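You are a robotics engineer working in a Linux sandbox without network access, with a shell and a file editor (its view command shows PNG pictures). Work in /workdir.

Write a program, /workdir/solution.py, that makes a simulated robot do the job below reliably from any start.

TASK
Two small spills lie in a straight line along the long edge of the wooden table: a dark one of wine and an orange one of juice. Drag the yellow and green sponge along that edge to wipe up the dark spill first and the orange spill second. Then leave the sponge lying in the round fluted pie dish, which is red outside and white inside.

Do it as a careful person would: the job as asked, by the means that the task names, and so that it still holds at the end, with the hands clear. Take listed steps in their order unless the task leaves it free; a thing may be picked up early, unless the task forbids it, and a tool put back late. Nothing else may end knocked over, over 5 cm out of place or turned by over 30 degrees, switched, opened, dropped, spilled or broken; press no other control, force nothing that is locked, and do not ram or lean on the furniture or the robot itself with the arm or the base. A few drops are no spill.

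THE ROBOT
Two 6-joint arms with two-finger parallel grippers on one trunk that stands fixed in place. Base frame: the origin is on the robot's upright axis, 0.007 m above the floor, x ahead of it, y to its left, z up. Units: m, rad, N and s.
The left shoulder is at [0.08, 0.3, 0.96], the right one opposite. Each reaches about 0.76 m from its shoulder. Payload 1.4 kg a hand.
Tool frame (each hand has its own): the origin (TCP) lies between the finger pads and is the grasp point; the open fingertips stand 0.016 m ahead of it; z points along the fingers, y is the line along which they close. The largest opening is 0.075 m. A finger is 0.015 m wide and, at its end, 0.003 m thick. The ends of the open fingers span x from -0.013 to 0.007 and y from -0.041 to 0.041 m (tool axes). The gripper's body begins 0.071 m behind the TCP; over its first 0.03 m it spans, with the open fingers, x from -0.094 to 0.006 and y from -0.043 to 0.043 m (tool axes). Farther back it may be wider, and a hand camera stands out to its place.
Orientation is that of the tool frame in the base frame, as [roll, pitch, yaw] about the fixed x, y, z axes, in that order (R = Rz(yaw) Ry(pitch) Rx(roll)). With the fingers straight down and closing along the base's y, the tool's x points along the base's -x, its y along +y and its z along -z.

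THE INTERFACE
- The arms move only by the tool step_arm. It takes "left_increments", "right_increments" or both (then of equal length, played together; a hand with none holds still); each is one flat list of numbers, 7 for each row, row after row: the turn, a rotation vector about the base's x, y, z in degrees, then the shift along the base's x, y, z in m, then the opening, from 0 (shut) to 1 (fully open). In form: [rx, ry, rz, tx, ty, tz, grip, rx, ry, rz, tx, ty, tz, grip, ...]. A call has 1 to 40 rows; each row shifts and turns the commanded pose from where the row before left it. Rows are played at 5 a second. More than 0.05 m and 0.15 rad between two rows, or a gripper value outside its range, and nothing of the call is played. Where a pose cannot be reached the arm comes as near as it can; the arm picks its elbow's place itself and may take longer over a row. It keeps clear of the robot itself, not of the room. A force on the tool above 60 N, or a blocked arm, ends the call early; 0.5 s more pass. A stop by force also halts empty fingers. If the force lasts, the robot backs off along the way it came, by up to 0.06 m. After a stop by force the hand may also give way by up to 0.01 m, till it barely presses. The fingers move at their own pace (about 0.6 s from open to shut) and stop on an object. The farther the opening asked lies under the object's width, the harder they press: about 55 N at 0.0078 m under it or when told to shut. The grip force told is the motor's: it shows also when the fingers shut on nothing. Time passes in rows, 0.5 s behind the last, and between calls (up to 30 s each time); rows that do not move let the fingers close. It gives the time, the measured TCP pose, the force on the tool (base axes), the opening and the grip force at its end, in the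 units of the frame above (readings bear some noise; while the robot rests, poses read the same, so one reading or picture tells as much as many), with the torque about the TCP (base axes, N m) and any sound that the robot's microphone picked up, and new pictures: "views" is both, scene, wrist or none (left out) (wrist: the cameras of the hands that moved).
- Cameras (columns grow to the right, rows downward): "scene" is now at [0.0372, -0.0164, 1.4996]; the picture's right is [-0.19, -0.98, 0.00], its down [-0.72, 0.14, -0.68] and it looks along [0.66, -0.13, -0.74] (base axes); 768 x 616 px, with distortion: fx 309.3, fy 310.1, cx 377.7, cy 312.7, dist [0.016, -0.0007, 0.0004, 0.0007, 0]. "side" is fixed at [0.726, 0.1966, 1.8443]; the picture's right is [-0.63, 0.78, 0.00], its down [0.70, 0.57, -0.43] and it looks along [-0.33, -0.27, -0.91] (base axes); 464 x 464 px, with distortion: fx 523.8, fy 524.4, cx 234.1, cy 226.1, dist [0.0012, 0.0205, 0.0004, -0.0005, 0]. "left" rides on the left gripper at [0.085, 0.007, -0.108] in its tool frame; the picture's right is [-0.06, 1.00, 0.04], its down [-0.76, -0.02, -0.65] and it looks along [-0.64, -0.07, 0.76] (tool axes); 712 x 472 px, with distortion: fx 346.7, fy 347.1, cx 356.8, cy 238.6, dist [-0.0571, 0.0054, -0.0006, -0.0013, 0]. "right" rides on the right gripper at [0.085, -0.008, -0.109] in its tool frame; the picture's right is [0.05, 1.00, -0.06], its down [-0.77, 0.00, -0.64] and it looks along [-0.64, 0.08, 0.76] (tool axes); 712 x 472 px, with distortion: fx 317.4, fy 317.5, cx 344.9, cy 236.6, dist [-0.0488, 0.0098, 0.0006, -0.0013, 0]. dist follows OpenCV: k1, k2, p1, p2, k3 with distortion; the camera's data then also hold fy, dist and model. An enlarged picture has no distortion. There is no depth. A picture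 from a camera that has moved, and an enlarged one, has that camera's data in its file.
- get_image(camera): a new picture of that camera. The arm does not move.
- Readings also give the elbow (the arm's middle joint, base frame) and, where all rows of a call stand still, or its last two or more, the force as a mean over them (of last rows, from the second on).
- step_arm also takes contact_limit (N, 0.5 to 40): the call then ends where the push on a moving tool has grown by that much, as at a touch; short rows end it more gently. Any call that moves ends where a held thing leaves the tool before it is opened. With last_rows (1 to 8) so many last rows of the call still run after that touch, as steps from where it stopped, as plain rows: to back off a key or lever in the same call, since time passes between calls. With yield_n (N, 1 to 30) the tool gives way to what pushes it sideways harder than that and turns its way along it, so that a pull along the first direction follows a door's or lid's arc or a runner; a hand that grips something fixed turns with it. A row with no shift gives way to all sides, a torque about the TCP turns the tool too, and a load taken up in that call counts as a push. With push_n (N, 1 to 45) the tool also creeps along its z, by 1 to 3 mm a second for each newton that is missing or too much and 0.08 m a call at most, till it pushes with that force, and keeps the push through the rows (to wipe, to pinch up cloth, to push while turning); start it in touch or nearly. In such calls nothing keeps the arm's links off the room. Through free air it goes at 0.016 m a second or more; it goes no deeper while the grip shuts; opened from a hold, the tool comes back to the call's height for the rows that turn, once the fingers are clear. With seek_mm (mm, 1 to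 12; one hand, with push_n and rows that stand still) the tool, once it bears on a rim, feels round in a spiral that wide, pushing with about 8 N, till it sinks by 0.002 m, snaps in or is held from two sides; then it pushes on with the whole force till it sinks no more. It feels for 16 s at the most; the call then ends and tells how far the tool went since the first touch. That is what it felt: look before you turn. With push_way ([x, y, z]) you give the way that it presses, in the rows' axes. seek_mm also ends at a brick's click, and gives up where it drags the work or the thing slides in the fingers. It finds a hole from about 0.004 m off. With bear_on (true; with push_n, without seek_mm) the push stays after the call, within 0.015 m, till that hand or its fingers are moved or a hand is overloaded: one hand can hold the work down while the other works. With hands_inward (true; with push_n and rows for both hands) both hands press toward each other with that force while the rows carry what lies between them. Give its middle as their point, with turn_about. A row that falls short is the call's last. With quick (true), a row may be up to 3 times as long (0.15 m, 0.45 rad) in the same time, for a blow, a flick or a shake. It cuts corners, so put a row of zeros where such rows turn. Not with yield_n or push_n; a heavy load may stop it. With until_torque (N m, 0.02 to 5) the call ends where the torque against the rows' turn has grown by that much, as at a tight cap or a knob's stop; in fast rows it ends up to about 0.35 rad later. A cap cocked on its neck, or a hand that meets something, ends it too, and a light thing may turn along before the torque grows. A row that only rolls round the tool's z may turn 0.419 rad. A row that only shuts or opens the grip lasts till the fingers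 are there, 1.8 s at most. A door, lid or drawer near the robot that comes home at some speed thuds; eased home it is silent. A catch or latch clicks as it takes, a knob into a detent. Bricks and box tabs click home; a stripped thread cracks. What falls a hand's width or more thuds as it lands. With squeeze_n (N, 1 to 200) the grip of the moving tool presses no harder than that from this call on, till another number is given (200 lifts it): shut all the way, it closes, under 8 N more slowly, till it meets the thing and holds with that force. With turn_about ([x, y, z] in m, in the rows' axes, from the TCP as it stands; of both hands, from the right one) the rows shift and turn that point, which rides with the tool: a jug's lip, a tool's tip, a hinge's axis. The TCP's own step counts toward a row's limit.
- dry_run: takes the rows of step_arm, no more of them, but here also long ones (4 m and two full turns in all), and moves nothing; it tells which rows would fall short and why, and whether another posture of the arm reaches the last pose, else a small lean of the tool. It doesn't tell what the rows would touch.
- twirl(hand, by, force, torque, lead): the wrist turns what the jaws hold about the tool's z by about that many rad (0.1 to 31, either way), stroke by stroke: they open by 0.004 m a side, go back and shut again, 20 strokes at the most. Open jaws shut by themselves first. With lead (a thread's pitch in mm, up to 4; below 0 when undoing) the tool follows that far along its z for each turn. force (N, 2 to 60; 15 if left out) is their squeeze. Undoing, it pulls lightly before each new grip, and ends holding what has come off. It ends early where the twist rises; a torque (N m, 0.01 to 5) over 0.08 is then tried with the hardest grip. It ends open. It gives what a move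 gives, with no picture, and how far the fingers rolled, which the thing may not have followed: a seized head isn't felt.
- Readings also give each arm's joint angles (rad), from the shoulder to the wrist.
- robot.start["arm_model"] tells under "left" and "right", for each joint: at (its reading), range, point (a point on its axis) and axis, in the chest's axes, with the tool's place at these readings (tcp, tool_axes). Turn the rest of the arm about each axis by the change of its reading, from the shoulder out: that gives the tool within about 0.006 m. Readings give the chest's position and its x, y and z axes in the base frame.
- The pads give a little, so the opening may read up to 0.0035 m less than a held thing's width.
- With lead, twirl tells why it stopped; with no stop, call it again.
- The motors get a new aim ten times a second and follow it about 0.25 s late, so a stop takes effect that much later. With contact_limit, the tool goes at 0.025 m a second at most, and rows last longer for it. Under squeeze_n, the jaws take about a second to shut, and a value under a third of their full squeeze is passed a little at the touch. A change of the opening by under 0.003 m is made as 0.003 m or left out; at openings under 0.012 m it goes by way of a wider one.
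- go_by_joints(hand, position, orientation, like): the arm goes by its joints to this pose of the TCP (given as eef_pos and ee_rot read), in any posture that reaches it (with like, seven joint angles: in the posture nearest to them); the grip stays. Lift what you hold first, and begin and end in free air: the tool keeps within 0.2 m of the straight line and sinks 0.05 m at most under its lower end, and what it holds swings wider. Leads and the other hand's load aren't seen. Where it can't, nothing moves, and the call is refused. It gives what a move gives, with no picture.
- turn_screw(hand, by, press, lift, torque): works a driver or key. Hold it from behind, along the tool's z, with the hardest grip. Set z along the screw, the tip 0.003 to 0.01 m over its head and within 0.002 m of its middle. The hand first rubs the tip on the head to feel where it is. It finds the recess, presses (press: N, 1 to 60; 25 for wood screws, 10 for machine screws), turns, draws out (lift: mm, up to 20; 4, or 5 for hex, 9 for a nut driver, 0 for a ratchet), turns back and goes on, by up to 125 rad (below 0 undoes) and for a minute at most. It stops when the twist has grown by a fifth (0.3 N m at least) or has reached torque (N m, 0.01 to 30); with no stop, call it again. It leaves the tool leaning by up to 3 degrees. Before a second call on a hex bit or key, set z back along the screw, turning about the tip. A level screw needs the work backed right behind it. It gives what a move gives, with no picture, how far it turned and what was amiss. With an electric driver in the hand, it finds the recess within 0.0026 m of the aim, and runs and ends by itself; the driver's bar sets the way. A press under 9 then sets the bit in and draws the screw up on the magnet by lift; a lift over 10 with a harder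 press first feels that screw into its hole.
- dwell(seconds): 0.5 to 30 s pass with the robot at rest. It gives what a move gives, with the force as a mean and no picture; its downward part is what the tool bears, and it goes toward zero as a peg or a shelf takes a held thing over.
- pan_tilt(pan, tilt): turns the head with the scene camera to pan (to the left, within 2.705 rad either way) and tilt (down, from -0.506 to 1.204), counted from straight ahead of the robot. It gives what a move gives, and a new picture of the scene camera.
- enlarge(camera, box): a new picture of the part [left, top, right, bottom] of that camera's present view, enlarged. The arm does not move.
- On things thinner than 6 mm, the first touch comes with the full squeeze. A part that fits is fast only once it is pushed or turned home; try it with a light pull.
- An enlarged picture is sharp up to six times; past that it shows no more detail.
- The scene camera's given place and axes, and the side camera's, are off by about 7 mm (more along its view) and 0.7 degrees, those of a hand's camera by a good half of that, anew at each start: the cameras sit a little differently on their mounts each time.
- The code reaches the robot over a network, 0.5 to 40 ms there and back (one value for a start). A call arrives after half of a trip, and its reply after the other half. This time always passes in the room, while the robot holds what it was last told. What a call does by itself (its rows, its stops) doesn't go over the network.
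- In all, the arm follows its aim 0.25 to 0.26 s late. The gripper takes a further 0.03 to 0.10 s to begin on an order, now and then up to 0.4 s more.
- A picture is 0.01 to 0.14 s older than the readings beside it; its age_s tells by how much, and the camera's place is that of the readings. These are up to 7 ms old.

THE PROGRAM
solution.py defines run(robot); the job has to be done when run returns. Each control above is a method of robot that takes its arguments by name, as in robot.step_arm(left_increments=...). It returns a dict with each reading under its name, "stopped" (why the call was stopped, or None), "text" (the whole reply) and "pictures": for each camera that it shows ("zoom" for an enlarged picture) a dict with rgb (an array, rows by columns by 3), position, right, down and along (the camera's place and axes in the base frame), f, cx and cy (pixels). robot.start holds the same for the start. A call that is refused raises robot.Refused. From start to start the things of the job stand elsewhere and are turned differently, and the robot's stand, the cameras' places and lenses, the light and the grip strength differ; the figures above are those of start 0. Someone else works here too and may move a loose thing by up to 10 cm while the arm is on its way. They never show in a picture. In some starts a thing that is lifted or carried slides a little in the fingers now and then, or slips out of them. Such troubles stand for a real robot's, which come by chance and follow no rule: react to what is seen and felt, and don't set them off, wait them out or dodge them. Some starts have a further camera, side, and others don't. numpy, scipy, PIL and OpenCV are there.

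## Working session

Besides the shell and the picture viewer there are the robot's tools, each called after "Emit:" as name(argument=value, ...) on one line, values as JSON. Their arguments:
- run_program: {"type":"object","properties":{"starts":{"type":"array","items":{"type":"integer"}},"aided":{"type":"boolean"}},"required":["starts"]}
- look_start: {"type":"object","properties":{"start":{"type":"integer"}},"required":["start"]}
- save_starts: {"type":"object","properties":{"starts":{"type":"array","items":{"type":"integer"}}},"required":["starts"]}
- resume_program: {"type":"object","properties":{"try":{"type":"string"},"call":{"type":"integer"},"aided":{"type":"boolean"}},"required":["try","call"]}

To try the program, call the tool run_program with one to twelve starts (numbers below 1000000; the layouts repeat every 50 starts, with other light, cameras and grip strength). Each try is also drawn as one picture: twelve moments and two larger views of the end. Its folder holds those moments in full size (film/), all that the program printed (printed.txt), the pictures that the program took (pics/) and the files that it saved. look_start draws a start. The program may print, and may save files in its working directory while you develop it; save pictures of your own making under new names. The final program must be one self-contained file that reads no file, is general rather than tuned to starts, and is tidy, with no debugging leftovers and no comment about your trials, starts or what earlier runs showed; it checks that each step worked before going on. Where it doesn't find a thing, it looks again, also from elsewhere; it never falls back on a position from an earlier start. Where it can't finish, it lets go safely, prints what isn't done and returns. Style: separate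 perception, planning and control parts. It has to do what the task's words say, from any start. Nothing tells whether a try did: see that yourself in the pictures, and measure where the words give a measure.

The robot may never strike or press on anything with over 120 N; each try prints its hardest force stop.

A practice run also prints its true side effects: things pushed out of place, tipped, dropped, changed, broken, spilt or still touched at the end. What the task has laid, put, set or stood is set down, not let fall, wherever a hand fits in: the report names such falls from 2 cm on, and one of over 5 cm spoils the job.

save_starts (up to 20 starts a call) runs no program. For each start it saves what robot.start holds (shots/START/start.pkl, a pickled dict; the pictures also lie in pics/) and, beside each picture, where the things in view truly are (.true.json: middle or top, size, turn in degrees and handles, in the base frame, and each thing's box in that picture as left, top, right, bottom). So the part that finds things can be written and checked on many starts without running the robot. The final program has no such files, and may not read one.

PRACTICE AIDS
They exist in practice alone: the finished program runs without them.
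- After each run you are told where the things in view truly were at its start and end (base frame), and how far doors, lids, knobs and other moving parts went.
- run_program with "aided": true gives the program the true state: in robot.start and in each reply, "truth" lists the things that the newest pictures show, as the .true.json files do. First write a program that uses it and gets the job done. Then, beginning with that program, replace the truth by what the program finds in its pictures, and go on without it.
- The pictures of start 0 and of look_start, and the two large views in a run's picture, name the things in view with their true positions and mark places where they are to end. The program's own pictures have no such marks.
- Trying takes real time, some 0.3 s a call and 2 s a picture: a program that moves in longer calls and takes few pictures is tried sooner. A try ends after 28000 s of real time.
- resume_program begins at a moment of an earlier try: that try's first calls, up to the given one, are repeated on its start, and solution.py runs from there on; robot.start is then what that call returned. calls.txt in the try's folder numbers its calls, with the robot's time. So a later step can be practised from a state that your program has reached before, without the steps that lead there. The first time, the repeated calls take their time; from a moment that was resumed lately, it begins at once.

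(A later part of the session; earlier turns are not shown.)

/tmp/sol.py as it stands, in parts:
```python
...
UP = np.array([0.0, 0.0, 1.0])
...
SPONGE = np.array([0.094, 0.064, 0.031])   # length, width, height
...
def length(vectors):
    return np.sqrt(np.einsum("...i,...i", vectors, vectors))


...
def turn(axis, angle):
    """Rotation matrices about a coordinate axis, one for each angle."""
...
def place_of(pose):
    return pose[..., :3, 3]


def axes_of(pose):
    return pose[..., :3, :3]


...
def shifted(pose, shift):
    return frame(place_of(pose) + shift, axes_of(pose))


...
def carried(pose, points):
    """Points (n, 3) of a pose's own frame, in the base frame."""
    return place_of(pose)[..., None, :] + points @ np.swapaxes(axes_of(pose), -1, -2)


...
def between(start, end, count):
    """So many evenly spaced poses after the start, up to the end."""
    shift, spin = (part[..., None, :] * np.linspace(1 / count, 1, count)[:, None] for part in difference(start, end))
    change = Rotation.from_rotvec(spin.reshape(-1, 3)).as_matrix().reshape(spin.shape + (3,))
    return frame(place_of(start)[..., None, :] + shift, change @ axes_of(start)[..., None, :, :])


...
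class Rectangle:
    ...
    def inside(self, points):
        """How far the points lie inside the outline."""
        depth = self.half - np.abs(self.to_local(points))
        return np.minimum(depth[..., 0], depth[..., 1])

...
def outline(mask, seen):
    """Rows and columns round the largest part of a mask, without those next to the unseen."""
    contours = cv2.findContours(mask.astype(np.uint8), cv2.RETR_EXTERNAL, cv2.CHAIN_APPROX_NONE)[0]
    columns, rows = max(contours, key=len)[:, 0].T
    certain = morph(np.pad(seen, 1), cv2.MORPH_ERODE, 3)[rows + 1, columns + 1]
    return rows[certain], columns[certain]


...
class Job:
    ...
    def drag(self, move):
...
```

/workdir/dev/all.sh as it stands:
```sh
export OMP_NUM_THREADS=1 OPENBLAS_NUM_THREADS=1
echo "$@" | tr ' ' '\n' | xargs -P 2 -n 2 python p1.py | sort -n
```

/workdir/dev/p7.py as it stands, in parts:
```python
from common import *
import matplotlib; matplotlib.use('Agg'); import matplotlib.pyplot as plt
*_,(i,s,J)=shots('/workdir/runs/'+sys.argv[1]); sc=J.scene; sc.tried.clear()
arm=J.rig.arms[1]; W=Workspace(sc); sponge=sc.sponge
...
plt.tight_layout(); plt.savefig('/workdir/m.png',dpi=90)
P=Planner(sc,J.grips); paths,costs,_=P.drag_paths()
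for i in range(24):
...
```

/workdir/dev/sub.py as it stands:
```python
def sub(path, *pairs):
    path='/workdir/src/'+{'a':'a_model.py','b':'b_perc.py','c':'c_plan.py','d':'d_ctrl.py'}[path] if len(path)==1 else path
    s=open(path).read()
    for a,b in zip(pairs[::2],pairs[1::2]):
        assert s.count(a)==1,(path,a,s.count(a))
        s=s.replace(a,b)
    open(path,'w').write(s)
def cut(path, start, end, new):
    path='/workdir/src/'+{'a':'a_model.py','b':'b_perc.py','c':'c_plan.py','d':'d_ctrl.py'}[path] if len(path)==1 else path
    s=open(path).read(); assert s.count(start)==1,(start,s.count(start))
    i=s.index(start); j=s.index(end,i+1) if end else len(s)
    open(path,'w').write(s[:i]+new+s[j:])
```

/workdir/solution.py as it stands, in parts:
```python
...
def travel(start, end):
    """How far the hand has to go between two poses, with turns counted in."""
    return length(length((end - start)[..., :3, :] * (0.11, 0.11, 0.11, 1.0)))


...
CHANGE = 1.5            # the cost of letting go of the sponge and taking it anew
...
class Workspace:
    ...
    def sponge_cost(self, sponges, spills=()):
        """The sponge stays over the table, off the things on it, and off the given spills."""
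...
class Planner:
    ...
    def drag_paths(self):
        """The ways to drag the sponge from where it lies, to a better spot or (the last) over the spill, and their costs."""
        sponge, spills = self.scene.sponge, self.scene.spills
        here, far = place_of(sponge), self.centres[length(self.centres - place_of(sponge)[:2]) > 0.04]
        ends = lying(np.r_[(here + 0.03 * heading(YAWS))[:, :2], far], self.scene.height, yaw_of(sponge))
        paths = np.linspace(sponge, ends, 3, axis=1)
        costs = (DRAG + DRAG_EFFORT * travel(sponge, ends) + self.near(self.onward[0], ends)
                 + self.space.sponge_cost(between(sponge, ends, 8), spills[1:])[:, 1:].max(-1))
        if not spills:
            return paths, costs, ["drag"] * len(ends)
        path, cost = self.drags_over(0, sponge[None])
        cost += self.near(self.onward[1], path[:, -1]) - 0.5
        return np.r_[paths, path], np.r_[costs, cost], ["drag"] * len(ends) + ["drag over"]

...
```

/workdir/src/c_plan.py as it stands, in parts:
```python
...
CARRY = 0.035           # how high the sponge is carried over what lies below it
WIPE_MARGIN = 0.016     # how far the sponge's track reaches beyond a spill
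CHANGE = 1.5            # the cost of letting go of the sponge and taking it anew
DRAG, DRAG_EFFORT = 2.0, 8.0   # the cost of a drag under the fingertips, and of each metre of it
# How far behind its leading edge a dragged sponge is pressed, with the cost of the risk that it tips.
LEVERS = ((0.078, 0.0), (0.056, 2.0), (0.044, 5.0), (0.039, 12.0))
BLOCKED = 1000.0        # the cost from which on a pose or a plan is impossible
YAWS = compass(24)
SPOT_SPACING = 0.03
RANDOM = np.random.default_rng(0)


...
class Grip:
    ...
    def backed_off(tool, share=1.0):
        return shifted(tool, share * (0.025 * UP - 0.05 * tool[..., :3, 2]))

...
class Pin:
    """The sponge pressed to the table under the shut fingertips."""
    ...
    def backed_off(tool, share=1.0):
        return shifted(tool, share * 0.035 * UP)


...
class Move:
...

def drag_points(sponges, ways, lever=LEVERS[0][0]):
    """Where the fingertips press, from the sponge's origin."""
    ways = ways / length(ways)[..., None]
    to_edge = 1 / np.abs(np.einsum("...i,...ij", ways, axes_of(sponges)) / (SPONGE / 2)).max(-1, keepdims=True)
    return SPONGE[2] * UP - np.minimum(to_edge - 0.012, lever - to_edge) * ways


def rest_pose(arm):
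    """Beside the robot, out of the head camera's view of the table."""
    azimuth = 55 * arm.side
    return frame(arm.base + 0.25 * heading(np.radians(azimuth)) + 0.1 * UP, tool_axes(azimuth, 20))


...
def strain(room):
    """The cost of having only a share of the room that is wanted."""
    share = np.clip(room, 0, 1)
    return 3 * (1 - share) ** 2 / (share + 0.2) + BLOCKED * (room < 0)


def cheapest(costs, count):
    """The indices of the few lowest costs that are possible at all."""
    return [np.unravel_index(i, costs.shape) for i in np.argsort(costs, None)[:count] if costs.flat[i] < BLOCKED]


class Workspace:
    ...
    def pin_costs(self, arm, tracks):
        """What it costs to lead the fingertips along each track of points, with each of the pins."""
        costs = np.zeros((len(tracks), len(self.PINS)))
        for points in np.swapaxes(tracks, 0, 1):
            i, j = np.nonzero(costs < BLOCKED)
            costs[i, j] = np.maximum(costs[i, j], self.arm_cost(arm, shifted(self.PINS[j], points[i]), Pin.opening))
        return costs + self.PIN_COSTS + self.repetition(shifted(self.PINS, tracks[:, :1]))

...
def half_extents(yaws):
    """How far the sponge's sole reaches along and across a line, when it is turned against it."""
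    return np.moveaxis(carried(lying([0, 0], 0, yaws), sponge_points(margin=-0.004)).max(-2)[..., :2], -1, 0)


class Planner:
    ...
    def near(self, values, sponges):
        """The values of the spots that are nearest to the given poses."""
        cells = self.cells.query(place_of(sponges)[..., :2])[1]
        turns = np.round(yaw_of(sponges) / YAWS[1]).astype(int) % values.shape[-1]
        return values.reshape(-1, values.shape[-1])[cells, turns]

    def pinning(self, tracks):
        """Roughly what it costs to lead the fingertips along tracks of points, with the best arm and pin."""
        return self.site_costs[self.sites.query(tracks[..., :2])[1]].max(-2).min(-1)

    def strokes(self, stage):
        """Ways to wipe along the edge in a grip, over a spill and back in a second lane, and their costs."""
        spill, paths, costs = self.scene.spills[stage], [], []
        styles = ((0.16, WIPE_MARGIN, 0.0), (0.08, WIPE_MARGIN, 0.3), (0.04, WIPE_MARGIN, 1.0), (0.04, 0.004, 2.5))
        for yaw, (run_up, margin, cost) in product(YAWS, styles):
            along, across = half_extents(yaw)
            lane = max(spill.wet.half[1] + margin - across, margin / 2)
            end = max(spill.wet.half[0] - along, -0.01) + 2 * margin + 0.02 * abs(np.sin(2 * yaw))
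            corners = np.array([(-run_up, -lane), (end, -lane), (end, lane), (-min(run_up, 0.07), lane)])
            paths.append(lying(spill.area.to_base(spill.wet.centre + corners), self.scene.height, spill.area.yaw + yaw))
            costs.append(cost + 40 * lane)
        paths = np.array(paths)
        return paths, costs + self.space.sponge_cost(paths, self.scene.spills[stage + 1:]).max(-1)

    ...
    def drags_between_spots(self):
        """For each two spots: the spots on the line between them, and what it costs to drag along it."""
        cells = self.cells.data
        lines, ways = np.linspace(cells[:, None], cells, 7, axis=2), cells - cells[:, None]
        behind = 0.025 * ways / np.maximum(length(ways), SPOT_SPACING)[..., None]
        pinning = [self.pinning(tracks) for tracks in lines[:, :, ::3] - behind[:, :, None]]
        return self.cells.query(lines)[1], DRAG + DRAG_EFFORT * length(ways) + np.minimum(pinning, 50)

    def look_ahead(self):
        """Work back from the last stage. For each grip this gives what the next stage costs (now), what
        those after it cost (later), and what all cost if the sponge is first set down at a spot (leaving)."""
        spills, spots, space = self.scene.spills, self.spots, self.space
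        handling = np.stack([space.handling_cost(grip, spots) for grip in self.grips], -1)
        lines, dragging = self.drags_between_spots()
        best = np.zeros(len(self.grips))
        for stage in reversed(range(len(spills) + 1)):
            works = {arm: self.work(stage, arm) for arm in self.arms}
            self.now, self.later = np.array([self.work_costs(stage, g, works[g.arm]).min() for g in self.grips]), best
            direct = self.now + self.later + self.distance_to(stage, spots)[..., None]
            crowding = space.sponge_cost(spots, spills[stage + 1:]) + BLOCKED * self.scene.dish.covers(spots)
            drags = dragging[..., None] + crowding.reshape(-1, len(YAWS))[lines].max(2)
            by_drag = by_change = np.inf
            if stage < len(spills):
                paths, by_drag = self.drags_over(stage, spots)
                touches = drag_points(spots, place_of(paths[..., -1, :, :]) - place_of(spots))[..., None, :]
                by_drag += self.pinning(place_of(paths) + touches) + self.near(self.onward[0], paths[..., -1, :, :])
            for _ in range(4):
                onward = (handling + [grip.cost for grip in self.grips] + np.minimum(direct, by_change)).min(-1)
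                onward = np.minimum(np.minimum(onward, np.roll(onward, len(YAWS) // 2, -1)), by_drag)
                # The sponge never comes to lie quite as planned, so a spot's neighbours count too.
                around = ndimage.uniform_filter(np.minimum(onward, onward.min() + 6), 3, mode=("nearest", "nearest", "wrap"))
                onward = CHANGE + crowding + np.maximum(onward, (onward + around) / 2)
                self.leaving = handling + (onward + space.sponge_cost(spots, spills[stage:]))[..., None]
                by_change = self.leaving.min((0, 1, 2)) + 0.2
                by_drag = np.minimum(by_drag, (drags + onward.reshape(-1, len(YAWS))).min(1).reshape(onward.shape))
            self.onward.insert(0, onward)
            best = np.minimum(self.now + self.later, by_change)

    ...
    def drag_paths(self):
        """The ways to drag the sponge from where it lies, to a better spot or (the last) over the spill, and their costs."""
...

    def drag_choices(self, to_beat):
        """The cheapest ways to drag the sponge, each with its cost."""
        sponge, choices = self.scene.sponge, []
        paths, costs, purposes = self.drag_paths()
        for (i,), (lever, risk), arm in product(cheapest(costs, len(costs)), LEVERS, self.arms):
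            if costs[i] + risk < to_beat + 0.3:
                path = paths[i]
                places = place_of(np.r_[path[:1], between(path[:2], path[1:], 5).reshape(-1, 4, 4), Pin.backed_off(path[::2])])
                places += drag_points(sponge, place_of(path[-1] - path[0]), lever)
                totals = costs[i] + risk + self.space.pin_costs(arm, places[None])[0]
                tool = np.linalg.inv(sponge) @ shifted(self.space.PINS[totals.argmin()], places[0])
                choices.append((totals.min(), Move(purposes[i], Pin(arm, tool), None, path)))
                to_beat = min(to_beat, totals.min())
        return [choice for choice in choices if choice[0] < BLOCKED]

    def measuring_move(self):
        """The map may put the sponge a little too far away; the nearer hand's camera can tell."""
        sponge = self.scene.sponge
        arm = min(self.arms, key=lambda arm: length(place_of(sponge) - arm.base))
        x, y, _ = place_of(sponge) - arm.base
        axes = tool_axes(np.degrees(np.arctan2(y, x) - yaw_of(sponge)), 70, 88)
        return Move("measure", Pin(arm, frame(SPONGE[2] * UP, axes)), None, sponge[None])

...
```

View /workdir/m.png

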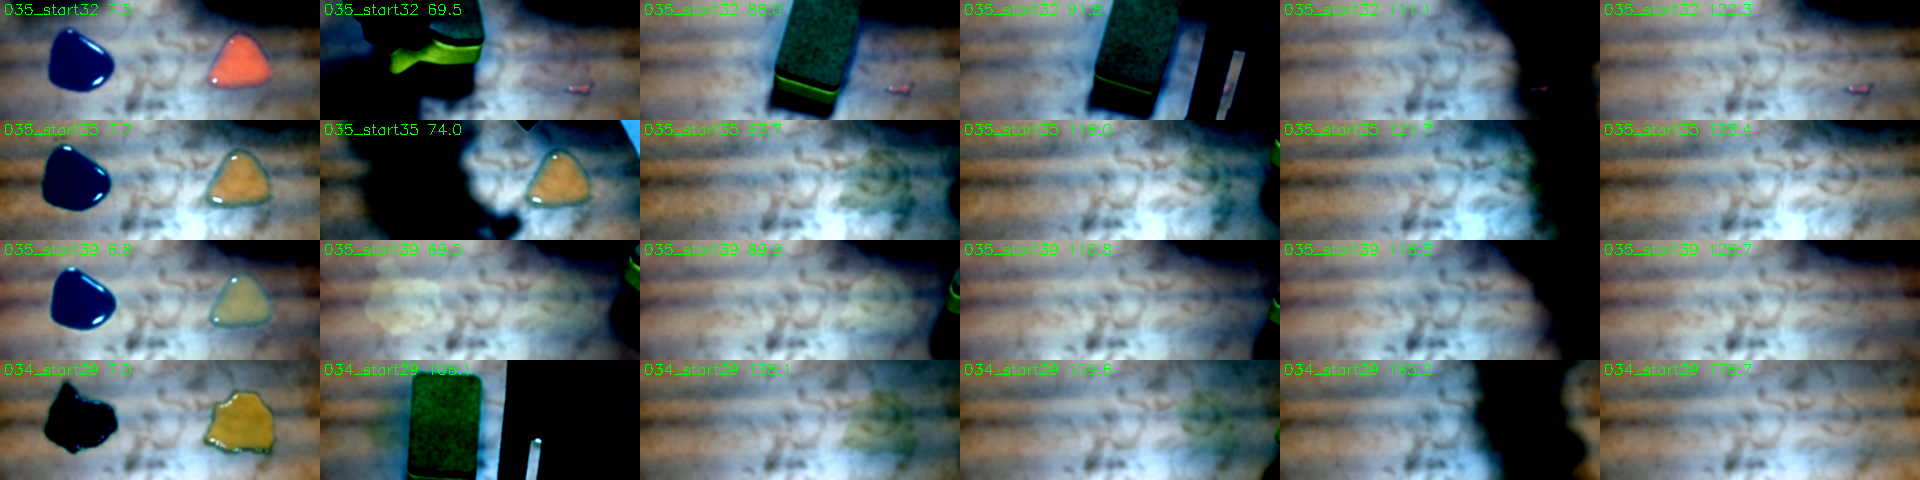

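```bash
cd /workdir/dev && python - <<'E'
s=open('p7.py').read()
s=s.replace("import matplotlib; matplotlib.use('Agg'); import matplotlib.pyplot as plt\n","")
i=s.index('fig,ax'); j=s.index('P=Planner')
s=s[:i]+"for v in (cm,c2): print(np.minimum(v,99).reshape(19,13).T[::-1].round().astype(int))\n"+s[j:]
open('p7.py','w').write(s)
E
python p7.py 035_start68
```

```text
[[ 1  1  1  2  2  2  2  2  3  3  4  4  5  5  5  6  9 99 99]
 [ 2  1  2  2  2  3  3  3  4  4  5  5  5  7  8 10 99 99 99]
 [ 2  2  2  2  3  4  4  5  5  5  5  7  7 10 16 99 99 99 99]
 [ 2  2  2  3  4  5  5  5  8  7  8 11 14 16 99 99 99 99 99]
 [ 3  3  3  4  5  7  8  7 15 11 99 99 99 99 99 99 99 99 99]
 [ 3  3  3  5  6 10 12 11 99 99 99 99 99 99 99 99 99 99 99]
 [ 4  4  5  6  9 13 99 99 99 99 99 99 99 99 99 99 99 99 99]
 [ 6  5  6  7 13 99 99 99 99 99 99 99 99 99 99 99 99 99 99]
 [ 7  6  6 11 15 99 99 99 99 99 99 99 99 99 99 99 99 99 99]
 [10  8 11 15 99 99 99 99 99 99 99 99 99 99 99 99 99 99 99]
 [16 12 99 99 99 99 99 99 99 99 99 99 99 99 99 99 99 99 99]
 [99 99 99 99 99 99 99 99 99 99 99 99 99 99 99 99 99 99 99]
 [99 99 99 99 99 99 99 99 99 99 99 99 99 99 99 99 99 99 99]]
[[ 1  2  2  2  2  2  3  4  3  5  5  5  6  5  8 13 99 99 99]
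 [ 2  2  2  2  3  3  4  5  4  5  6  5  9  9 12 99 99 99 99]
 [ 2  2  2  3  3  4  5  6  6  6  9  8 14 99 99 99 99 99 99]
 [ 2  2  3  4  4  5  6  8  9  9 16 16 99 99 99 99 99 99 99]
 [ 3  3  3  4  6  7  8 16 15 99 99 99 99 99 99 99 99 99 99]
 [ 3  4  4  5  7 10 13 99 99 99 99 99 99 99 99 99 99 99 99]
 [ 5  5  5  7 10 14 99 99 99 99 99 99 99 99 99 99 99 99 99]
 [ 6  5  7  9 13 99 99 99 99 99 99 99 99 99 99 99 99 99 99]
 [ 8  7 11 11 99 99 99 99 99 99 99 99 99 99 99 99 99 99 99]
 [10 12 14 15 99 99 99 99 99 99 99 99 99 99 99 99 99 99 99]
 [99 99 99 99 99 99 99 99 99 99 99 99 99 99 99 99 99 99 99]
 [99 99 99 99 99 99 99 99 99 99 99 99 99 99 99 99 99 99 99]
 [99 99 99 99 99 99 99 99 99 99 99 99 99 99 99 99 99 99 99]]
0 85.8 [ 0.831 -0.165] 1016.0 1016.0 [ 0.836 -0.165] 1016.1 1016.1
15 85.4 [ 0.843 -0.163] 1016.2 1016.2 [ 0.848 -0.161] 1016.3 1016.3
30 85.4 [ 0.841 -0.161] 1016.2 1016.2 [ 0.846 -0.159] 1016.2 1016.2
45 85.3 [ 0.838 -0.162] 1016.1 1016.1 [ 0.841 -0.159] 1016.2 1016.2
60 85.3 [ 0.837 -0.162] 1016.1 1016.1 [ 0.839 -0.157] 1016.1 1016.1
75 85.3 [ 0.837 -0.158] 1016.1 1016.1 [ 0.838 -0.153] 1016.1 1016.1
90 85.3 [ 0.835 -0.156] 1016.1 1016.1 [ 0.835 -0.151] 1016.1 1016.1
105 46.8 [ 0.836 -0.168] 1016.1 1016.1 [ 0.835 -0.163] 1016.1 1016.1
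120 46.8 [ 0.84  -0.173] 1016.1 1016.1 [ 0.837 -0.168] 1016.1 1016.1
135 46.8 [ 0.844 -0.173] 1016.2 1016.2 [ 0.84  -0.169] 1016.1 1016.1
150 46.8 [ 0.845 -0.171] 1016.2 1016.2 [ 0.841 -0.168] 1016.1 1016.1
165 47.0 [ 0.844 -0.167] 1016.2 1016.2 [ 0.84  -0.166] 1016.1 1016.1
180 49.0 [ 0.839 -0.165] 1016.1 1016.1 [ 0.834 -0.165] 1016.0 1016.0
195 50.2 [ 0.827 -0.167] 1015.9 1015.9 [ 0.823 -0.168] 7.8 1015.9
210 51.5 [ 0.829 -0.168] 1016.0 1016.0 [ 0.825 -0.171] 10.8 1015.9
225 52.2 [ 0.833 -0.167] 1016.0 1016.0 [ 0.829 -0.171] 1015.9 1015.9
240 2067.7 [ 0.834 -0.168] 1016.0 1016.0 [ 0.831 -0.172] 1016.0 1016.0
255 2066.6 [ 0.834 -0.171] 1016.0 1016.0 [ 0.832 -0.176] 1016.0 1016.0
270 92.7 [ 0.835 -0.174] 1016.0 1016.0 [ 0.835 -0.179] 1016.0 1016.0
285 91.3 [ 0.834 -0.161] 1016.0 1016.0 [ 0.836 -0.166] 1016.1 1016.1
300 90.7 [ 0.831 -0.157] 16.1 1016.0 [ 0.833 -0.161] 1016.0 1016.0
315 85.6 [ 0.827 -0.156] 8.9 1016.0 [ 0.831 -0.16 ] 14.6 1016.0
330 85.8 [ 0.825 -0.159] 10.2 1015.9 [ 0.829 -0.161] 16.6 1016.0
345 85.8 [ 0.826 -0.162] 15.5 1015.9 [ 0.831 -0.164] 1016.0 1016.0
```

```bash
cd /workdir/dev && python - <<'E'
from sub import *
sub('c',
'''# How far behind its leading edge a dragged sponge is pressed, with the cost of the risk that it tips.
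LEVERS = ((0.078, 0.0), (0.056, 2.0), (0.044, 5.0), (0.039, 12.0))
''','''''',
'''RANDOM = np.random.default_rng(0)
''','''# The places on the sponge's top where the fingertips may press to drag it.
TOUCHES = np.array(list(product(np.linspace(-0.036, 0.036, 19), np.linspace(-0.024, 0.024, 13), SPONGE[2:])))
RANDOM = np.random.default_rng(0)
''',
'''        return shifted(tool, share * 0.035 * UP)''','''        return shifted(tool, share * np.array([-0.008, 0.0, 0.035]))''',
'''                touches = drag_points(spots, place_of(paths[..., -1, :, :]) - place_of(spots))[..., None, :]
                by_drag += self.pinning(place_of(paths) + touches) + self.near(self.onward[0], paths[..., -1, :, :])
''','''                by_drag += self.pinning(place_of(paths)[..., :2]) + self.near(self.onward[0], paths[..., -1, :, :])
''',
'''        """Roughly what it costs to lead the fingertips along tracks of points, with the best arm and pin."""
        return self.site_costs[self.sites.query(tracks[..., :2])[1]].max(-2).min(-1)
''','''        """Roughly what it costs to drag the sponge along tracks of points, with the best arm and pin."""
        ways = tracks[..., -1:, :] - tracks[..., :1, :]
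        touches = tracks - 0.022 * ways / np.maximum(length(ways), SPOT_SPACING)[..., None]
        return self.site_costs[self.sites.query(touches)[1]].max(-2).min(-1)
''',
'''        lines, ways = np.linspace(cells[:, None], cells, 7, axis=2), cells - cells[:, None]
        behind = 0.025 * ways / np.maximum(length(ways), SPOT_SPACING)[..., None]
        pinning = [self.pinning(tracks) for tracks in lines[:, :, ::3] - behind[:, :, None]]
        return self.cells.query(lines)[1], DRAG + DRAG_EFFORT * length(ways) + np.minimum(pinning, 50)
''','''        lines = np.linspace(cells[:, None], cells, 7, axis=2)
        pinning = np.minimum([self.pinning(tracks) for tracks in lines[:, :, ::3]], 50)
        return self.cells.query(lines)[1], DRAG + DRAG_EFFORT * length(cells - cells[:, None]) + pinning
''',
'''WIPE_MARGIN = 0.016     # how far the sponge's track reaches beyond a spill
''','''# Strokes: the run-up to the spill, how far the sponge's track reaches beyond the spill, and the cost.
STROKES = ((0.16, 0.02, 0.0), (0.08, 0.02, 0.3), (0.04, 0.02, 1.0), (0.04, 0.01, 2.0), (0.04, 0.002, 3.5))
''',
'''        styles = ((0.16, WIPE_MARGIN, 0.0), (0.08, WIPE_MARGIN, 0.3), (0.04, WIPE_MARGIN, 1.0), (0.04, 0.004, 2.5))
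        for yaw, (run_up, margin, cost) in product(YAWS, styles):
            along, across = half_extents(yaw)
            lane = max(spill.wet.half[1] + margin - across, margin / 2)
            end = max(spill.wet.half[0] - along, -0.01) + 2 * margin + 0.02 * abs(np.sin(2 * yaw))
''','''        for yaw, (run_up, margin, cost) in product(YAWS, STROKES):
            # How far the sole reaches from its middle, straight along and across the stroke.
            along, across = 1 / (np.abs(turn("z", yaw)[:2, :2]) / (SPONGE[:2] / 2 - 0.003)).max(1)
            lane = max(spill.wet.half[1] + margin - across, margin / 2)
            end = max(spill.wet.half[0] - along, -0.01) + 2 * margin + 0.02 * abs(np.sin(2 * yaw))
''')
cut('c','def drag_points(','def rest_pose(','''def tipping_risks(sponge, way):
    """The cost of each touch for a drag. Friction puts the load on the sole ahead of the fingertips,
    and the sponge tips if that comes to lie outside its outline."""
    sole = Rectangle(np.zeros(2), 0.0, SPONGE[:2] / 2)
    loads = TOUCHES + 1.1 * SPONGE[2] * way @ axes_of(sponge) / length(way)
    return (strain((sole.inside(loads) - 0.002) / 0.021) + strain((sole.inside(TOUCHES) - 0.004) / 0.01)
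            + 10 * length((TOUCHES + loads)[:, :2]))


''')
cut('c','    def drag_choices(','    def measuring_move(','''    def drag_choices(self, to_beat):
        """The cheapest ways to drag the sponge, each with its cost."""
        sponge, space, choices = self.scene.sponge, self.space, []
        paths, costs, purposes = self.drag_paths()
        touches = carried(sponge, TOUCHES)
        reaching = {arm: space.pin_costs(arm, touches[:, None]).min(1) for arm in self.arms}
        for (i,), arm in product(cheapest(costs, len(costs)), self.arms):
            path, way = paths[i], place_of(paths[i, -1] - sponge)
            risks = costs[i] + tipping_risks(sponge, way)
            least, distances = risks + reaching[arm], length(touches + way - arm.base)
            # Where the path's end is hard to reach, a touch nearer to the arm may serve.
            for j in dict.fromkeys((least + weight * distances).argmin() for weight in (0, 100, 400)):
                if least[j] < to_beat + 0.3:
                    passed = np.r_[path[:1], *between(path[:2], path[1:], 5), Pin.backed_off(path[::2])]
                    totals = risks[j] + space.pin_costs(arm, place_of(passed - sponge)[None] + touches[j])[0]
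                    tool = np.linalg.inv(sponge) @ shifted(space.PINS[totals.argmin()], touches[j])
                    choices.append((totals.min(), Move(purposes[i], Pin(arm, tool), None, path)))
                    to_beat = min(to_beat, totals.min())
        return [choice for choice in choices if choice[0] < BLOCKED]

''')
E
python -V; sed -i 's/np.r_\[path\[:1\], \*between(path\[:2\], path\[1:\], 5), Pin.backed_off(path\[::2\])\]/np.concatenate([path[:1], *between(path[:2], path[1:], 5), Pin.backed_off(path[::2])])/' ../src/c_plan.py
time bash all.sh 0 1 4 5 6 $(seq 9 39) 52 53 56 57 58 74 80 81 | cut -c1-420
```

```text
Python 3.13.15
0 g2 | Rgrip-30/20 1.7 aside(0.403,-0.203,-105) 0.2 | Rgrip42/20 0.0 wipe(y105 -0.16) 0.0 wipe(y135 -0.16) 0.0 place off0.04 tilt8 0.4 [3.5s]
1 g2 | Rgrip42/0 0.2 wipe(y105 -0.16) 0.0 aside(0.450,0.062,15) 0.0 | Lgrip42/0 0.0 wipe(y105 -0.16) 0.0 place off0.04 tilt0 0.1 [3.9s]
4 g2 | Rpin(0,54,88) drag(0.491,-0.060,161) 0.4 | Lgrip42/20 0.0 wipe(y45 -0.08) 0.0 wipe(y45 -0.16) 0.0 place off0.00 tilt0 0.1 [3.7s]
5 g2 | Rgrip42/20 0.1 wipe(y75 -0.16) 0.0 wipe(y135 -0.16) 0.0 place off0.05 tilt8 0.4 [3.8s]
6 g2 | Rpin(60,62,88) drag over(0.651,-0.091,174) 1.6 | Rpin(30,35,-88) drag over(0.652,-0.244,174) 0.2 | Rgrip35/20 0.4 place off0.01 tilt0 0.1 [4.2s]
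9 g2 | Lpin(-45,62,88) drag(0.453,0.075,101) 0.5 | Lgrip42/20 0.0 wipe(y45 -0.16) 0.0 wipe(y45 -0.16) 0.0 place off0.01 tilt0 0.0 [3.2s]
10 g2 | Rgrip42/0 0.0 wipe(y105 -0.16) 0.1 aside(0.443,0.063,15) 0.0 | Lgrip42/0 0.0 wipe(y90 -0.16) 0.0 place off0.04 tilt0 0.0 [3.8s]
11 g2 | Rpin(-0,54,88) drag(0.617,-0.147,11) 0.2 | Rgrip42/20 0.0 wipe(y90 -0.16) 0.0 wipe(y120 -0.16) 0.0 place off0.05 tilt8 1.1 [3.2s]
12 g2 | Lgrip42/0 0.0 aside(0.634,0.093,0) 0.4 | Rpin(45,54,88) drag over(0.660,-0.068,0) 0.6 | Rgrip42/32 3.3 wipe(y90 -0.04) 0.3 place off0.00 tilt0 0.1 [3.8s]
13 g2 | Lpin(-45,62,88) drag(0.538,-0.041,164) 0.3 | Lgrip42/20 0.1 wipe(y75 -0.16) 0.0 wipe(y45 -0.16) 0.0 place off0.00 tilt8 0.2 [3.6s]
14 g2 | Lgrip42/20 0.2 wipe(y75 -0.08) 0.0 wipe(y45 -0.16) 0.0 place off0.02 tilt0 0.1 [3.2s]
15 g2 | Rpin(-0,62,88) drag(0.519,-0.006,108) 1.8 | Lgrip42/20 0.0 wipe(y45 -0.16) 0.1 wipe(y45 -0.16) 0.0 place off0.02 tilt0 0.2 [3.8s]
16 g2 | Rpin(0,54,-88) drag(0.528,-0.011,114) 0.0 | Lgrip42/20 0.0 wipe(y45 -0.16) 0.2 wipe(y45 -0.16) 0.0 place off0.03 tilt0 0.2 [3.5s]
17 g2 | Rpin(-10,73,92) drag(0.477,-0.058,94) 4.7 | Lgrip42/20 0.0 wipe(y45 -0.16) 0.1 wipe(y45 -0.16) 0.0 place off0.01 tilt0 0.2 [3.2s]
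18 g2 | Rpin(-5,80,-76) drag(0.600,0.007,52) 6.1 | Rgrip42/20 0.3 wipe(y105 -0.16) 0.3 aside(0.570,0.007,0) 0.2 | Lgrip42/32 0.0 wipe(y60 -0.16) 0.1 place off0.05 tilt16 7.9 [2.6s]
19 g2 | Rpin(15,54,-88) drag(0.603,-0.152,44) 0.0 | Rgrip42/0 0.0 wipe(y105 -0.16) 0.0 wipe(y105 -0.16) 0.0 aside(0.475,-0.041,-15) 0.0 | Lgrip42/20 0.0 place off0.03 tilt0 0.2 [3.4s]
20 g2 | Rgrip42/0 0.4 wipe(y120 -0.16) 0.0 wipe(y135 -0.16) 0.1 aside(0.453,-0.003,0) 0.0 | Lgrip42/0 0.0 place off0.03 tilt0 0.2 [2.8s]
21 g2 | Rgrip42/20 0.1 wipe(y120 -0.16) 0.0 aside(0.452,0.103,15) 0.0 | Lgrip42/0 0.0 wipe(y105 -0.16) 0.0 place off0.03 tilt0 0.1 [3.3s]
22 g2 | Lpin(-30,54,88) drag(0.470,-0.044,57) 0.0 | Rgrip42/0 0.0 wipe(y105 -0.16) 0.0 aside(0.434,0.074,15) 0.0 | Lgrip35/0 0.0 wipe(y105 -0.16) 0.0 place off0.03 tilt0 0.1 [3.2s]
23 g2 | Rgrip42/0 0.1 wipe(y120 -0.16) 0.0 aside(0.433,0.017,0) 0.0 | Lgrip42/0 0.0 wipe(y90 -0.16) 0.0 place off0.02 tilt0 0.1 [3.2s]
24 g3 | Lgrip42/0 0.0 aside(0.620,0.096,0) 0.2 | Rpin(60,54,-70) drag over(0.652,-0.094,0) 0.8 | Rpin(-15,45,70) drag over(0.661,-0.246,0) 0.7 | Rgrip42/20 1.4 place off0.00 tilt0 0.6 [4.2s]
25 g2 | Rgrip42/0 0.1 wipe(y105 -0.16) 0.0 wipe(y135 -0.16) 0.2 aside(0.445,0.052,15) 0.0 | Lgrip42/0 0.0 place off0.02 tilt0 0.3 [3.2s]
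26 g2 | Rpin(0,54,88) drag(0.591,-0.154,43) 0.5 | Rgrip42/0 0.0 wipe(y120 -0.16) 0.0 aside(0.447,0.031,0) 0.0 | Lgrip42/0 0.0 wipe(y90 -0.16) 0.0 place off0.04 tilt0 0.3 [3.8s]
27 g2 | Rpin(-40,73,-76) drag(0.500,-0.068,6) 0.9 | Lgrip42/20 0.1 wipe(y75 -0.08) 0.0 wipe(y45 -0.16) 0.0 place off0.01 tilt0 0.2 [3.3s]
28 g2 | Rpin(-15,62,-70) drag(0.491,-0.084,173) 0.2 | Lgrip42/20 0.1 wipe(y75 -0.08) 0.0 wipe(y45 -0.16) 0.0 place off0.01 tilt0 0.2 [3.4s]
29 g2 | Rpin(-30,62,-70) drag(0.510,-0.056,55) 0.3 | Rgrip42/0 0.0 wipe(y105 -0.16) 0.0 aside(0.452,0.006,0) 0.0 | Lgrip42/0 0.0 wipe(y90 -0.16) 0.0 place off0.02 tilt8 0.1 [3.1s]
30 g2 | Lgrip-15/0 0.2 aside(0.380,0.128,90) 0.2 | Lgrip42/32 0.9 wipe(y75 -0.04) 1.1 aside(0.654,0.092,-15) 0.1 | Lpin(-60,54,70) drag(0.697,-0.055,-15) 1.8 | Lpin(-40,73,-92) drag over(0.688,0.052,-15) 4.0 | Lpin(-15,54,-88) drag(0.622,0.119,-15) 0.1 | Lgrip42/20 0.0 place off0.01 tilt0 0.0 [3.4s]
31 g2 | Lgrip25/0 0.1 aside(0.469,0.193,-15) 0.0 | Lgrip42/20 0.0 wipe(y90 -0.08) 0.5 aside(0.625,0.151,-15) 0.0 | Lpin(-30,54,-88) drag(0.669,0.035,-15) 0.1 | Lpin(-45,54,-88) drag over(0.656,0.142,-15) 0.4 | Lgrip42/20 0.2 place off0.01 tilt0 0.0 [3.3s]
32 g2 | Rgrip42/20 0.1 wipe(y105 -0.16) 0.0 wipe(y150 -0.16) 0.2 aside(0.449,0.061,15) 0.0 | Lgrip42/0 0.0 place off0.02 tilt0 0.0 [3.0s]
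33 g2 | Rgrip42/20 0.5 wipe(y120 -0.16) 0.0 aside(0.447,0.062,15) 0.0 | Lgrip35/0 0.0 wipe(y105 -0.16) 0.0 place off0.03 tilt0 0.1 [3.2s]
34 g2 | Rpin(0,54,-88) drag(0.538,0.034,12) 0.1 | Lgrip42/20 0.1 wipe(y75 -0.08) 0.1 wipe(y45 -0.16) 0.0 place off0.01 tilt8 0.2 [3.4s]
35 g2 | Rpin(-0,54,88) drag(0.439,-0.102,96) 0.2 | Lgrip42/20 0.0 wipe(y45 -0.08) 0.0 wipe(y45 -0.16) 0.0 place off0.02 tilt0 0.1 [4.8s]
36 g2 | Lpin(-30,45,88) drag(0.456,-0.041,86) 0.0 | Lgrip42/20 0.0 wipe(y45 -0.16) 0.1 wipe(y45 -0.16) 0.0 place off0.02 tilt0 0.0 [4.2s]
37 g2 | Lgrip42/20 0.2 wipe(y75 -0.08) 0.0 wipe(y45 -0.16) 0.0 place off0.02 tilt0 0.0 [4.6s]
38 g2 | Rgrip42/0 0.1 wipe(y105 -0.16) 0.0 wipe(y105 -0.16) 0.0 place off0.03 tilt8 0.1 [3.7s]
39 g2 | Lgrip42/32 1.9 wipe(y75 -0.16) 0.0 wipe(y75 -0.16) 0.1 place off0.00 tilt0 0.0 [3.8s]
52 g2 | Rpin(-15,45,-88) drag(0.511,-0.075,108) 0.0 | Lgrip42/20 0.0 wipe(y45 -0.16) 0.0 wipe(y45 -0.16) 0.0 place off0.01 tilt0 0.1 [4.6s]
53 g2 | Lgrip42/20 0.1 wipe(y60 -0.16) 0.1 wipe(y45 -0.16) 0.0 place off0.01 tilt0 0.1 [3.9s]
56 g2 | Rpin(60,62,88) drag over(0.654,-0.085,174) 1.7 | Rpin(30,35,-88) drag over(0.650,-0.239,174) 0.2 | Rgrip35/20 0.5 place off0.01 tilt0 0.1 [4.7s]
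57 g2 | Rpin(15,54,88) drag(0.580,-0.058,23) 0.1 | Rgrip42/0 0.1 wipe(y105 -0.16) 0.1 aside(0.519,-0.031,-15) 0.1 | Lgrip42/0 0.1 wipe(y60 -0.16) 0.2 place off0.03 tilt16 1.5 [3.3s]
58 g2 | Rpin(-15,54,-88) drag(0.542,-0.308,116) 0.0 | Rgrip42/0 0.0 wipe(y105 -0.16) 0.1 aside(0.538,-0.036,-15) 0.1 | Lgrip42/20 0.1 wipe(y75 -0.08) 0.1 place off0.06 tilt16 2.5 [3.3s]
74 g2 | Lgrip42/0 0.0 aside(0.629,0.088,0) 0.2 | Rpin(60,54,-70) drag over(0.662,-0.102,0) 0.8 | Rpin(0,54,-88) drag(0.542,-0.005,0) 0.1 | Rgrip42/20 0.0 wipe(y105 -0.04) 0.4 place off0.00 tilt0 0.0 [4.9s]
80 g2 | Lgrip-15/0 0.4 aside(0.395,0.098,90) 0.2 | Lgrip25/0 0.1 aside(0.395,0.098,-45) 0.0 | Lgrip42/32 0.0 wipe(y75 -0.04) 0.4 aside(0.634,0.120,-15) 0.0 | Lpin(-45,54,70) drag(0.680,-0.057,-15) 1.6 | Lpin(-45,68,-88) drag over(0.671,0.043,-15) 4.7 | Lpin(-15,54,-88) drag(0.604,0.117,-15) 0.1 | Lgrip42/0 0.0 place off0.03 tilt0 0.0 [4.2s]
81 g2 | Lgrip25/0 0.0 aside(0.467,0.181,-30) 0.0 | Lgrip42/20 0.0 wipe(y75 -0.04) 0.5 aside(0.649,0.171,-15) 0.0 | Lpin(-30,54,-88) drag(0.695,0.026,-15) 0.2 | Lpin(-45,62,-88) drag over(0.682,0.141,-15) 0.3 | Lgrip42/20 0.4 place off0.01 tilt0 0.1 [4.3s]
real	8m24.971s
user	13m46.832s
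sys	1m33.932s
```

```bash
cd /workdir/dev && python - <<'E'
from sub import *
sub('c',
'''        paths = np.linspace(sponge, ends, 3, axis=1)
        costs = (DRAG + DRAG_EFFORT * travel(sponge, ends) + self.near(self.onward[0], ends)
                 + self.space.sponge_cost(between(sponge, ends, 8), spills[1:])[:, 1:].max(-1))
''','''        paths, passed = np.linspace(sponge, ends, 3, axis=1), between(sponge, ends, 8)[:, 1:]
        costs = DRAG + DRAG_EFFORT * travel(sponge, ends) + self.near(self.onward[0], ends)
        costs += self.space.sponge_cost(passed, spills[1:]).max(-1)
        costs += np.minimum(self.space.sponge_cost(passed, spills[:1]).max(-1), 0.9 * CHANGE)
''')
E
bash all.sh 18 22 35 30 | cut -c1-420; cd .. && cat src/*.py dev/trace.py > solution.py
```

```text
18 g2 | Rpin(-5,80,-76) drag(0.600,0.007,52) 6.1 | Rgrip42/20 0.3 wipe(y105 -0.16) 0.3 aside(0.570,0.007,0) 0.2 | Lgrip42/32 0.0 wipe(y60 -0.16) 0.1 place off0.05 tilt16 7.9 [3.2s]
22 g2 | Lpin(-30,54,88) drag(0.557,0.021,57) 0.0 | Rgrip42/0 0.1 wipe(y105 -0.16) 0.0 aside(0.434,0.074,15) 0.0 | Lgrip35/0 0.0 wipe(y105 -0.16) 0.0 place off0.03 tilt0 0.1 [4.0s]
30 g2 | Lgrip-15/0 0.2 aside(0.380,0.128,90) 0.2 | Lgrip42/32 0.9 wipe(y75 -0.04) 1.1 aside(0.654,0.092,-15) 0.1 | Lpin(-60,54,70) drag(0.697,-0.055,-15) 1.8 | Lpin(-40,73,-92) drag over(0.688,0.052,-15) 4.0 | Lpin(-15,54,-88) drag(0.622,0.119,-15) 0.1 | Lgrip42/20 0.0 place off0.01 tilt0 0.0 [4.3s]
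35 g2 | Rpin(-0,54,88) drag(0.439,-0.102,96) 0.2 | Lgrip42/20 0.0 wipe(y45 -0.08) 0.0 wipe(y60 -0.16) 0.0 place off0.02 tilt0 0.1 [4.6s]
```

Emit:
run_program(starts=[68,118,117,4,6,9,62,74,77,82,50,81], aided=true)

```text
start 68: the program ran to its end; ended at 130 s after 128 calls; force stops 0; side effects: sponge tipped; sponge was laid on the spill, not wiped over it; picture: runs/036_start68/film.png
truly, at the start (base frame, m): sponge middle [0.824, -0.159, 0.92]; pie dish middle [0.815, 0.118, 0.928], turned 83.0 degrees; wine glass middle [0.612, 0.353, 0.956], turned 141.0 degrees; wine glass middle [0.738, -0.257, 0.956], turned 136.0 degrees
truly, at the end (base frame, m): sponge middle [0.773, -0.127, 0.936]; pie dish middle [0.815, 0.118, 0.928], turned 83.0 degrees
Rpin(-0,80,-76) [the sponge could not be found] [the sponge could not be found] [the sponge could not be found] [the sponge could not be found] [the sponge could not be found] [the sponge could not be found] [the sponge could not be found] [the sponge could not be found] [the sponge could not be found] [the sponge could not be found] [the sponge could not be found] [the sponge could not be found] GIVE UP

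start 118: the program ran to its end; ended at 130 s after 129 calls; force stops 0; side effects: sponge tipped; sponge was laid on the spill, not wiped over it; picture: runs/036_start118/film.png
truly, at the start (base frame, m): sponge middle [0.824, -0.159, 0.92]; pie dish middle [0.815, 0.118, 0.928], turned 83.0 degrees; wine glass middle [0.612, 0.353, 0.956], turned 141.0 degrees; wine glass middle [0.738, -0.257, 0.956], turned 136.0 degrees
truly, at the end (base frame, m): sponge middle [0.774, -0.125, 0.936]; pie dish middle [0.815, 0.118, 0.928], turned 83.0 degrees
Rpin(0,80,-76) [the sponge could not be found] [the sponge could not be found] [the sponge could not be found] [the sponge could not be found] [the sponge could not be found] [the sponge could not be found] [the sponge could not be found] [the sponge could not be found] [the sponge could not be found] [the sponge could not be found] [the sponge could not be found] [the sponge could not be found] GIVE UP

start 117: the program ran to its end; ended at 164 s after 85 calls; force stops 0; side effects: none; picture: runs/036_start117/film.png
truly, at the start (base frame, m): sponge middle [0.748, -0.079, 0.911]; pie dish middle [0.666, 0.19, 0.917], turned 164.0 degrees; wine glass middle [0.535, 0.352, 0.948], turned 64.0 degrees; wine glass middle [0.675, -0.191, 0.948], turned 75.0 degrees
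truly, at the end (base frame, m): sponge middle [0.62, 0.206, 0.918]; pie dish middle [0.666, 0.19, 0.917], turned 164.0 degrees; wine glass middle [0.535, 0.352, 0.948], turned 64.0 degrees
Rpin(-15,68,88) Rgrip42/0 wipe:wine aside Lgrip42/0 wipe:juice place

start 4: the program ran to its end; ended at 125 s after 64 calls; force stops 0; side effects: none; picture: runs/036_start4/film.png
truly, at the start (base frame, m): sponge middle [0.732, -0.092, 0.913]; pie dish middle [0.627, 0.155, 0.918], turned -154.0 degrees; wine glass middle [0.478, 0.387, 0.95], turned 97.0 degrees; wine glass middle [0.602, -0.259, 0.95], turned 42.0 degrees
truly, at the end (base frame, m): sponge middle [0.616, 0.148, 0.92]; pie dish middle [0.627, 0.155, 0.918], turned -154.0 degrees; wine glass middle [0.478, 0.387, 0.95], turned 97.0 degrees
Rpin(-0,54,88) Lgrip42/32 wipe:wine wipe:juice place

start 6: the program ran to its end; ended at 113 s after 59 calls; force stops 0; side effects: none; picture: runs/036_start6/film.png
truly, at the start (base frame, m): sponge middle [0.609, 0.137, 0.922]; pie dish middle [0.413, -0.187, 0.928], turned 77.0 degrees; wine glass middle [0.5, 0.186, 0.958], turned -72.0 degrees; wine glass middle [0.532, -0.351, 0.958], turned -100.0 degrees
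truly, at the end (base frame, m): sponge middle [0.386, -0.196, 0.929]; pie dish middle [0.421, -0.184, 0.928], turned 77.0 degrees; wine glass middle [0.532, -0.351, 0.958], turned -100.0 degrees
Rpin(45,54,70):wine Rpin(30,35,-88):juice Rgrip42/20 (stop) place

start 9: the program ran to its end; ended at 153 s after 67 calls; force stops 0; side effects: none; picture: runs/036_start9/film.png
truly, at the start (base frame, m): sponge middle [0.688, -0.048, 0.916]; pie dish middle [0.642, 0.242, 0.923], turned 82.0 degrees; wine glass middle [0.54, 0.438, 0.952], turned 137.0 degrees; wine glass middle [0.597, -0.138, 0.952], turned 143.0 degrees
truly, at the end (base frame, m): sponge middle [0.624, 0.243, 0.923]; pie dish middle [0.642, 0.242, 0.923], turned 82.0 degrees; wine glass middle [0.54, 0.438, 0.952], turned 137.0 degrees
Lpin(-45,62,88) [the sponge has been moved] Lpin(-45,62,88) [the sponge has been moved] Lpin(-30,68,-70) Lgrip42/20 wipe:wine wipe:juice place

start 62: the program ran to its end; ended at 130 s after 68 calls; force stops 0; side effects: none; picture: runs/036_start62/film.png
truly, at the start (base frame, m): sponge middle [0.359, 0.1, 0.921]; pie dish middle [0.421, -0.162, 0.927], turned -12.0 degrees; wine glass middle [0.517, 0.204, 0.957], turned -53.0 degrees; wine glass middle [0.561, -0.434, 0.957], turned -96.0 degrees
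truly, at the end (base frame, m): sponge middle [0.394, -0.167, 0.928]; pie dish middle [0.421, -0.162, 0.927], turned -12.0 degrees; wine glass middle [0.561, -0.434, 0.957], turned -96.0 degrees
Lgrip42/32 wipe:wine aside Rgrip42/20 (stop) wipe:juice place

start 74: the program ran to its end; ended at 226 s after 103 calls; force stops 0; side effects: none; picture: runs/036_start74/film.png
truly, at the start (base frame, m): sponge middle [0.399, 0.057, 0.908]; pie dish middle [0.468, -0.215, 0.915], turned 89.0 degrees; wine glass middle [0.509, 0.204, 0.944], turned -90.0 degrees; wine glass middle [0.627, -0.379, 0.944], turned -83.0 degrees
truly, at the end (base frame, m): sponge middle [0.467, -0.218, 0.915]; pie dish middle [0.479, -0.214, 0.915], turned 90.0 degrees; wine glass middle [0.509, 0.204, 0.944], turned -90.0 degrees
Lgrip42/0 aside (reach) Rpin(60,54,-70):wine Rpin(0,54,-88) Rgrip42/20 wipe:juice wipe:juice wipe:juice wipe:juice place

start 77: the program ran to its end; ended at 254 s after 119 calls; force stops 0; side effects: none; picture: runs/036_start77/film.png
truly, at the start (base frame, m): sponge middle [0.639, -0.201, 0.919]; pie dish middle [0.649, 0.087, 0.926], turned 159.0 degrees; wine glass middle [0.492, 0.355, 0.955], turned 134.0 degrees; wine glass middle [0.541, -0.26, 0.955], turned 103.0 degrees
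truly, at the end (base frame, m): sponge middle [0.643, 0.105, 0.926]; pie dish middle [0.649, 0.087, 0.926], turned 159.0 degrees; wine glass middle [0.492, 0.355, 0.955], turned 134.0 degrees; wine glass middle [0.541, -0.26, 0.955], turned 103.0 degrees
Rpin(-30,68,-70) [the hand's camera does not show the sponge where it was] Rpin(-45,68,-88) Rpin(-45,62,-70) Rgrip42/0 wipe:wine aside Lgrip42/20 wipe:juice wipe:juice wipe:juice place

start 82: the program ran to its end; ended at 138 s after 77 calls; force stops 0; side effects: none; picture: runs/036_start82/film.png
truly, at the start (base frame, m): sponge middle [0.544, -0.053, 0.913]; pie dish middle [0.627, 0.152, 0.918], turned -174.0 degrees; wine glass middle [0.515, 0.328, 0.949], turned 58.0 degrees; wine glass middle [0.586, -0.273, 0.949], turned 70.0 degrees
truly, at the end (base frame, m): sponge middle [0.591, 0.155, 0.92]; pie dish middle [0.627, 0.152, 0.918], turned -174.0 degrees; wine glass middle [0.515, 0.328, 0.949], turned 58.0 degrees
Rgrip42/0 (stop) wipe:wine aside Lgrip42/0 (stop) wipe:juice (stop) place

start 50: the program ran to its end; ended at 128 s after 71 calls; force stops 0; side effects: none; picture: runs/036_start50/film.png
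truly, at the start (base frame, m): sponge middle [0.485, -0.246, 0.909]; pie dish middle [0.677, 0.079, 0.914], turned 1.0 degrees; wine glass middle [0.582, 0.276, 0.945], turned 144.0 degrees; wine glass middle [0.603, -0.287, 0.945], turned 68.0 degrees
truly, at the end (base frame, m): sponge middle [0.628, 0.096, 0.916]; pie dish middle [0.677, 0.079, 0.914], turned 1.0 degrees
Rgrip42/0 wipe:wine wipe:juice aside Lgrip42/0 place

start 81: the program ran to its end; ended at 202 s after 103 calls; force stops 0; side effects: none; picture: runs/036_start81/film.png
truly, at the start (base frame, m): sponge middle [0.384, 0.268, 0.916]; pie dish middle [0.506, -0.031, 0.923], turned -7.0 degrees; wine glass middle [0.44, 0.4, 0.952], turned -47.0 degrees; wine glass middle [0.687, -0.156, 0.952], turned -25.0 degrees
truly, at the end (base frame, m): sponge middle [0.508, -0.022, 0.923]; pie dish middle [0.506, -0.031, 0.923], turned -7.0 degrees; wine glass middle [0.44, 0.4, 0.952], turned -47.0 degrees
Lgrip25/0 aside Lgrip42/20 wipe:wine aside Lpin(-30,54,-88) Lpin(-45,62,-88):juice Lgrip42/32 place
```

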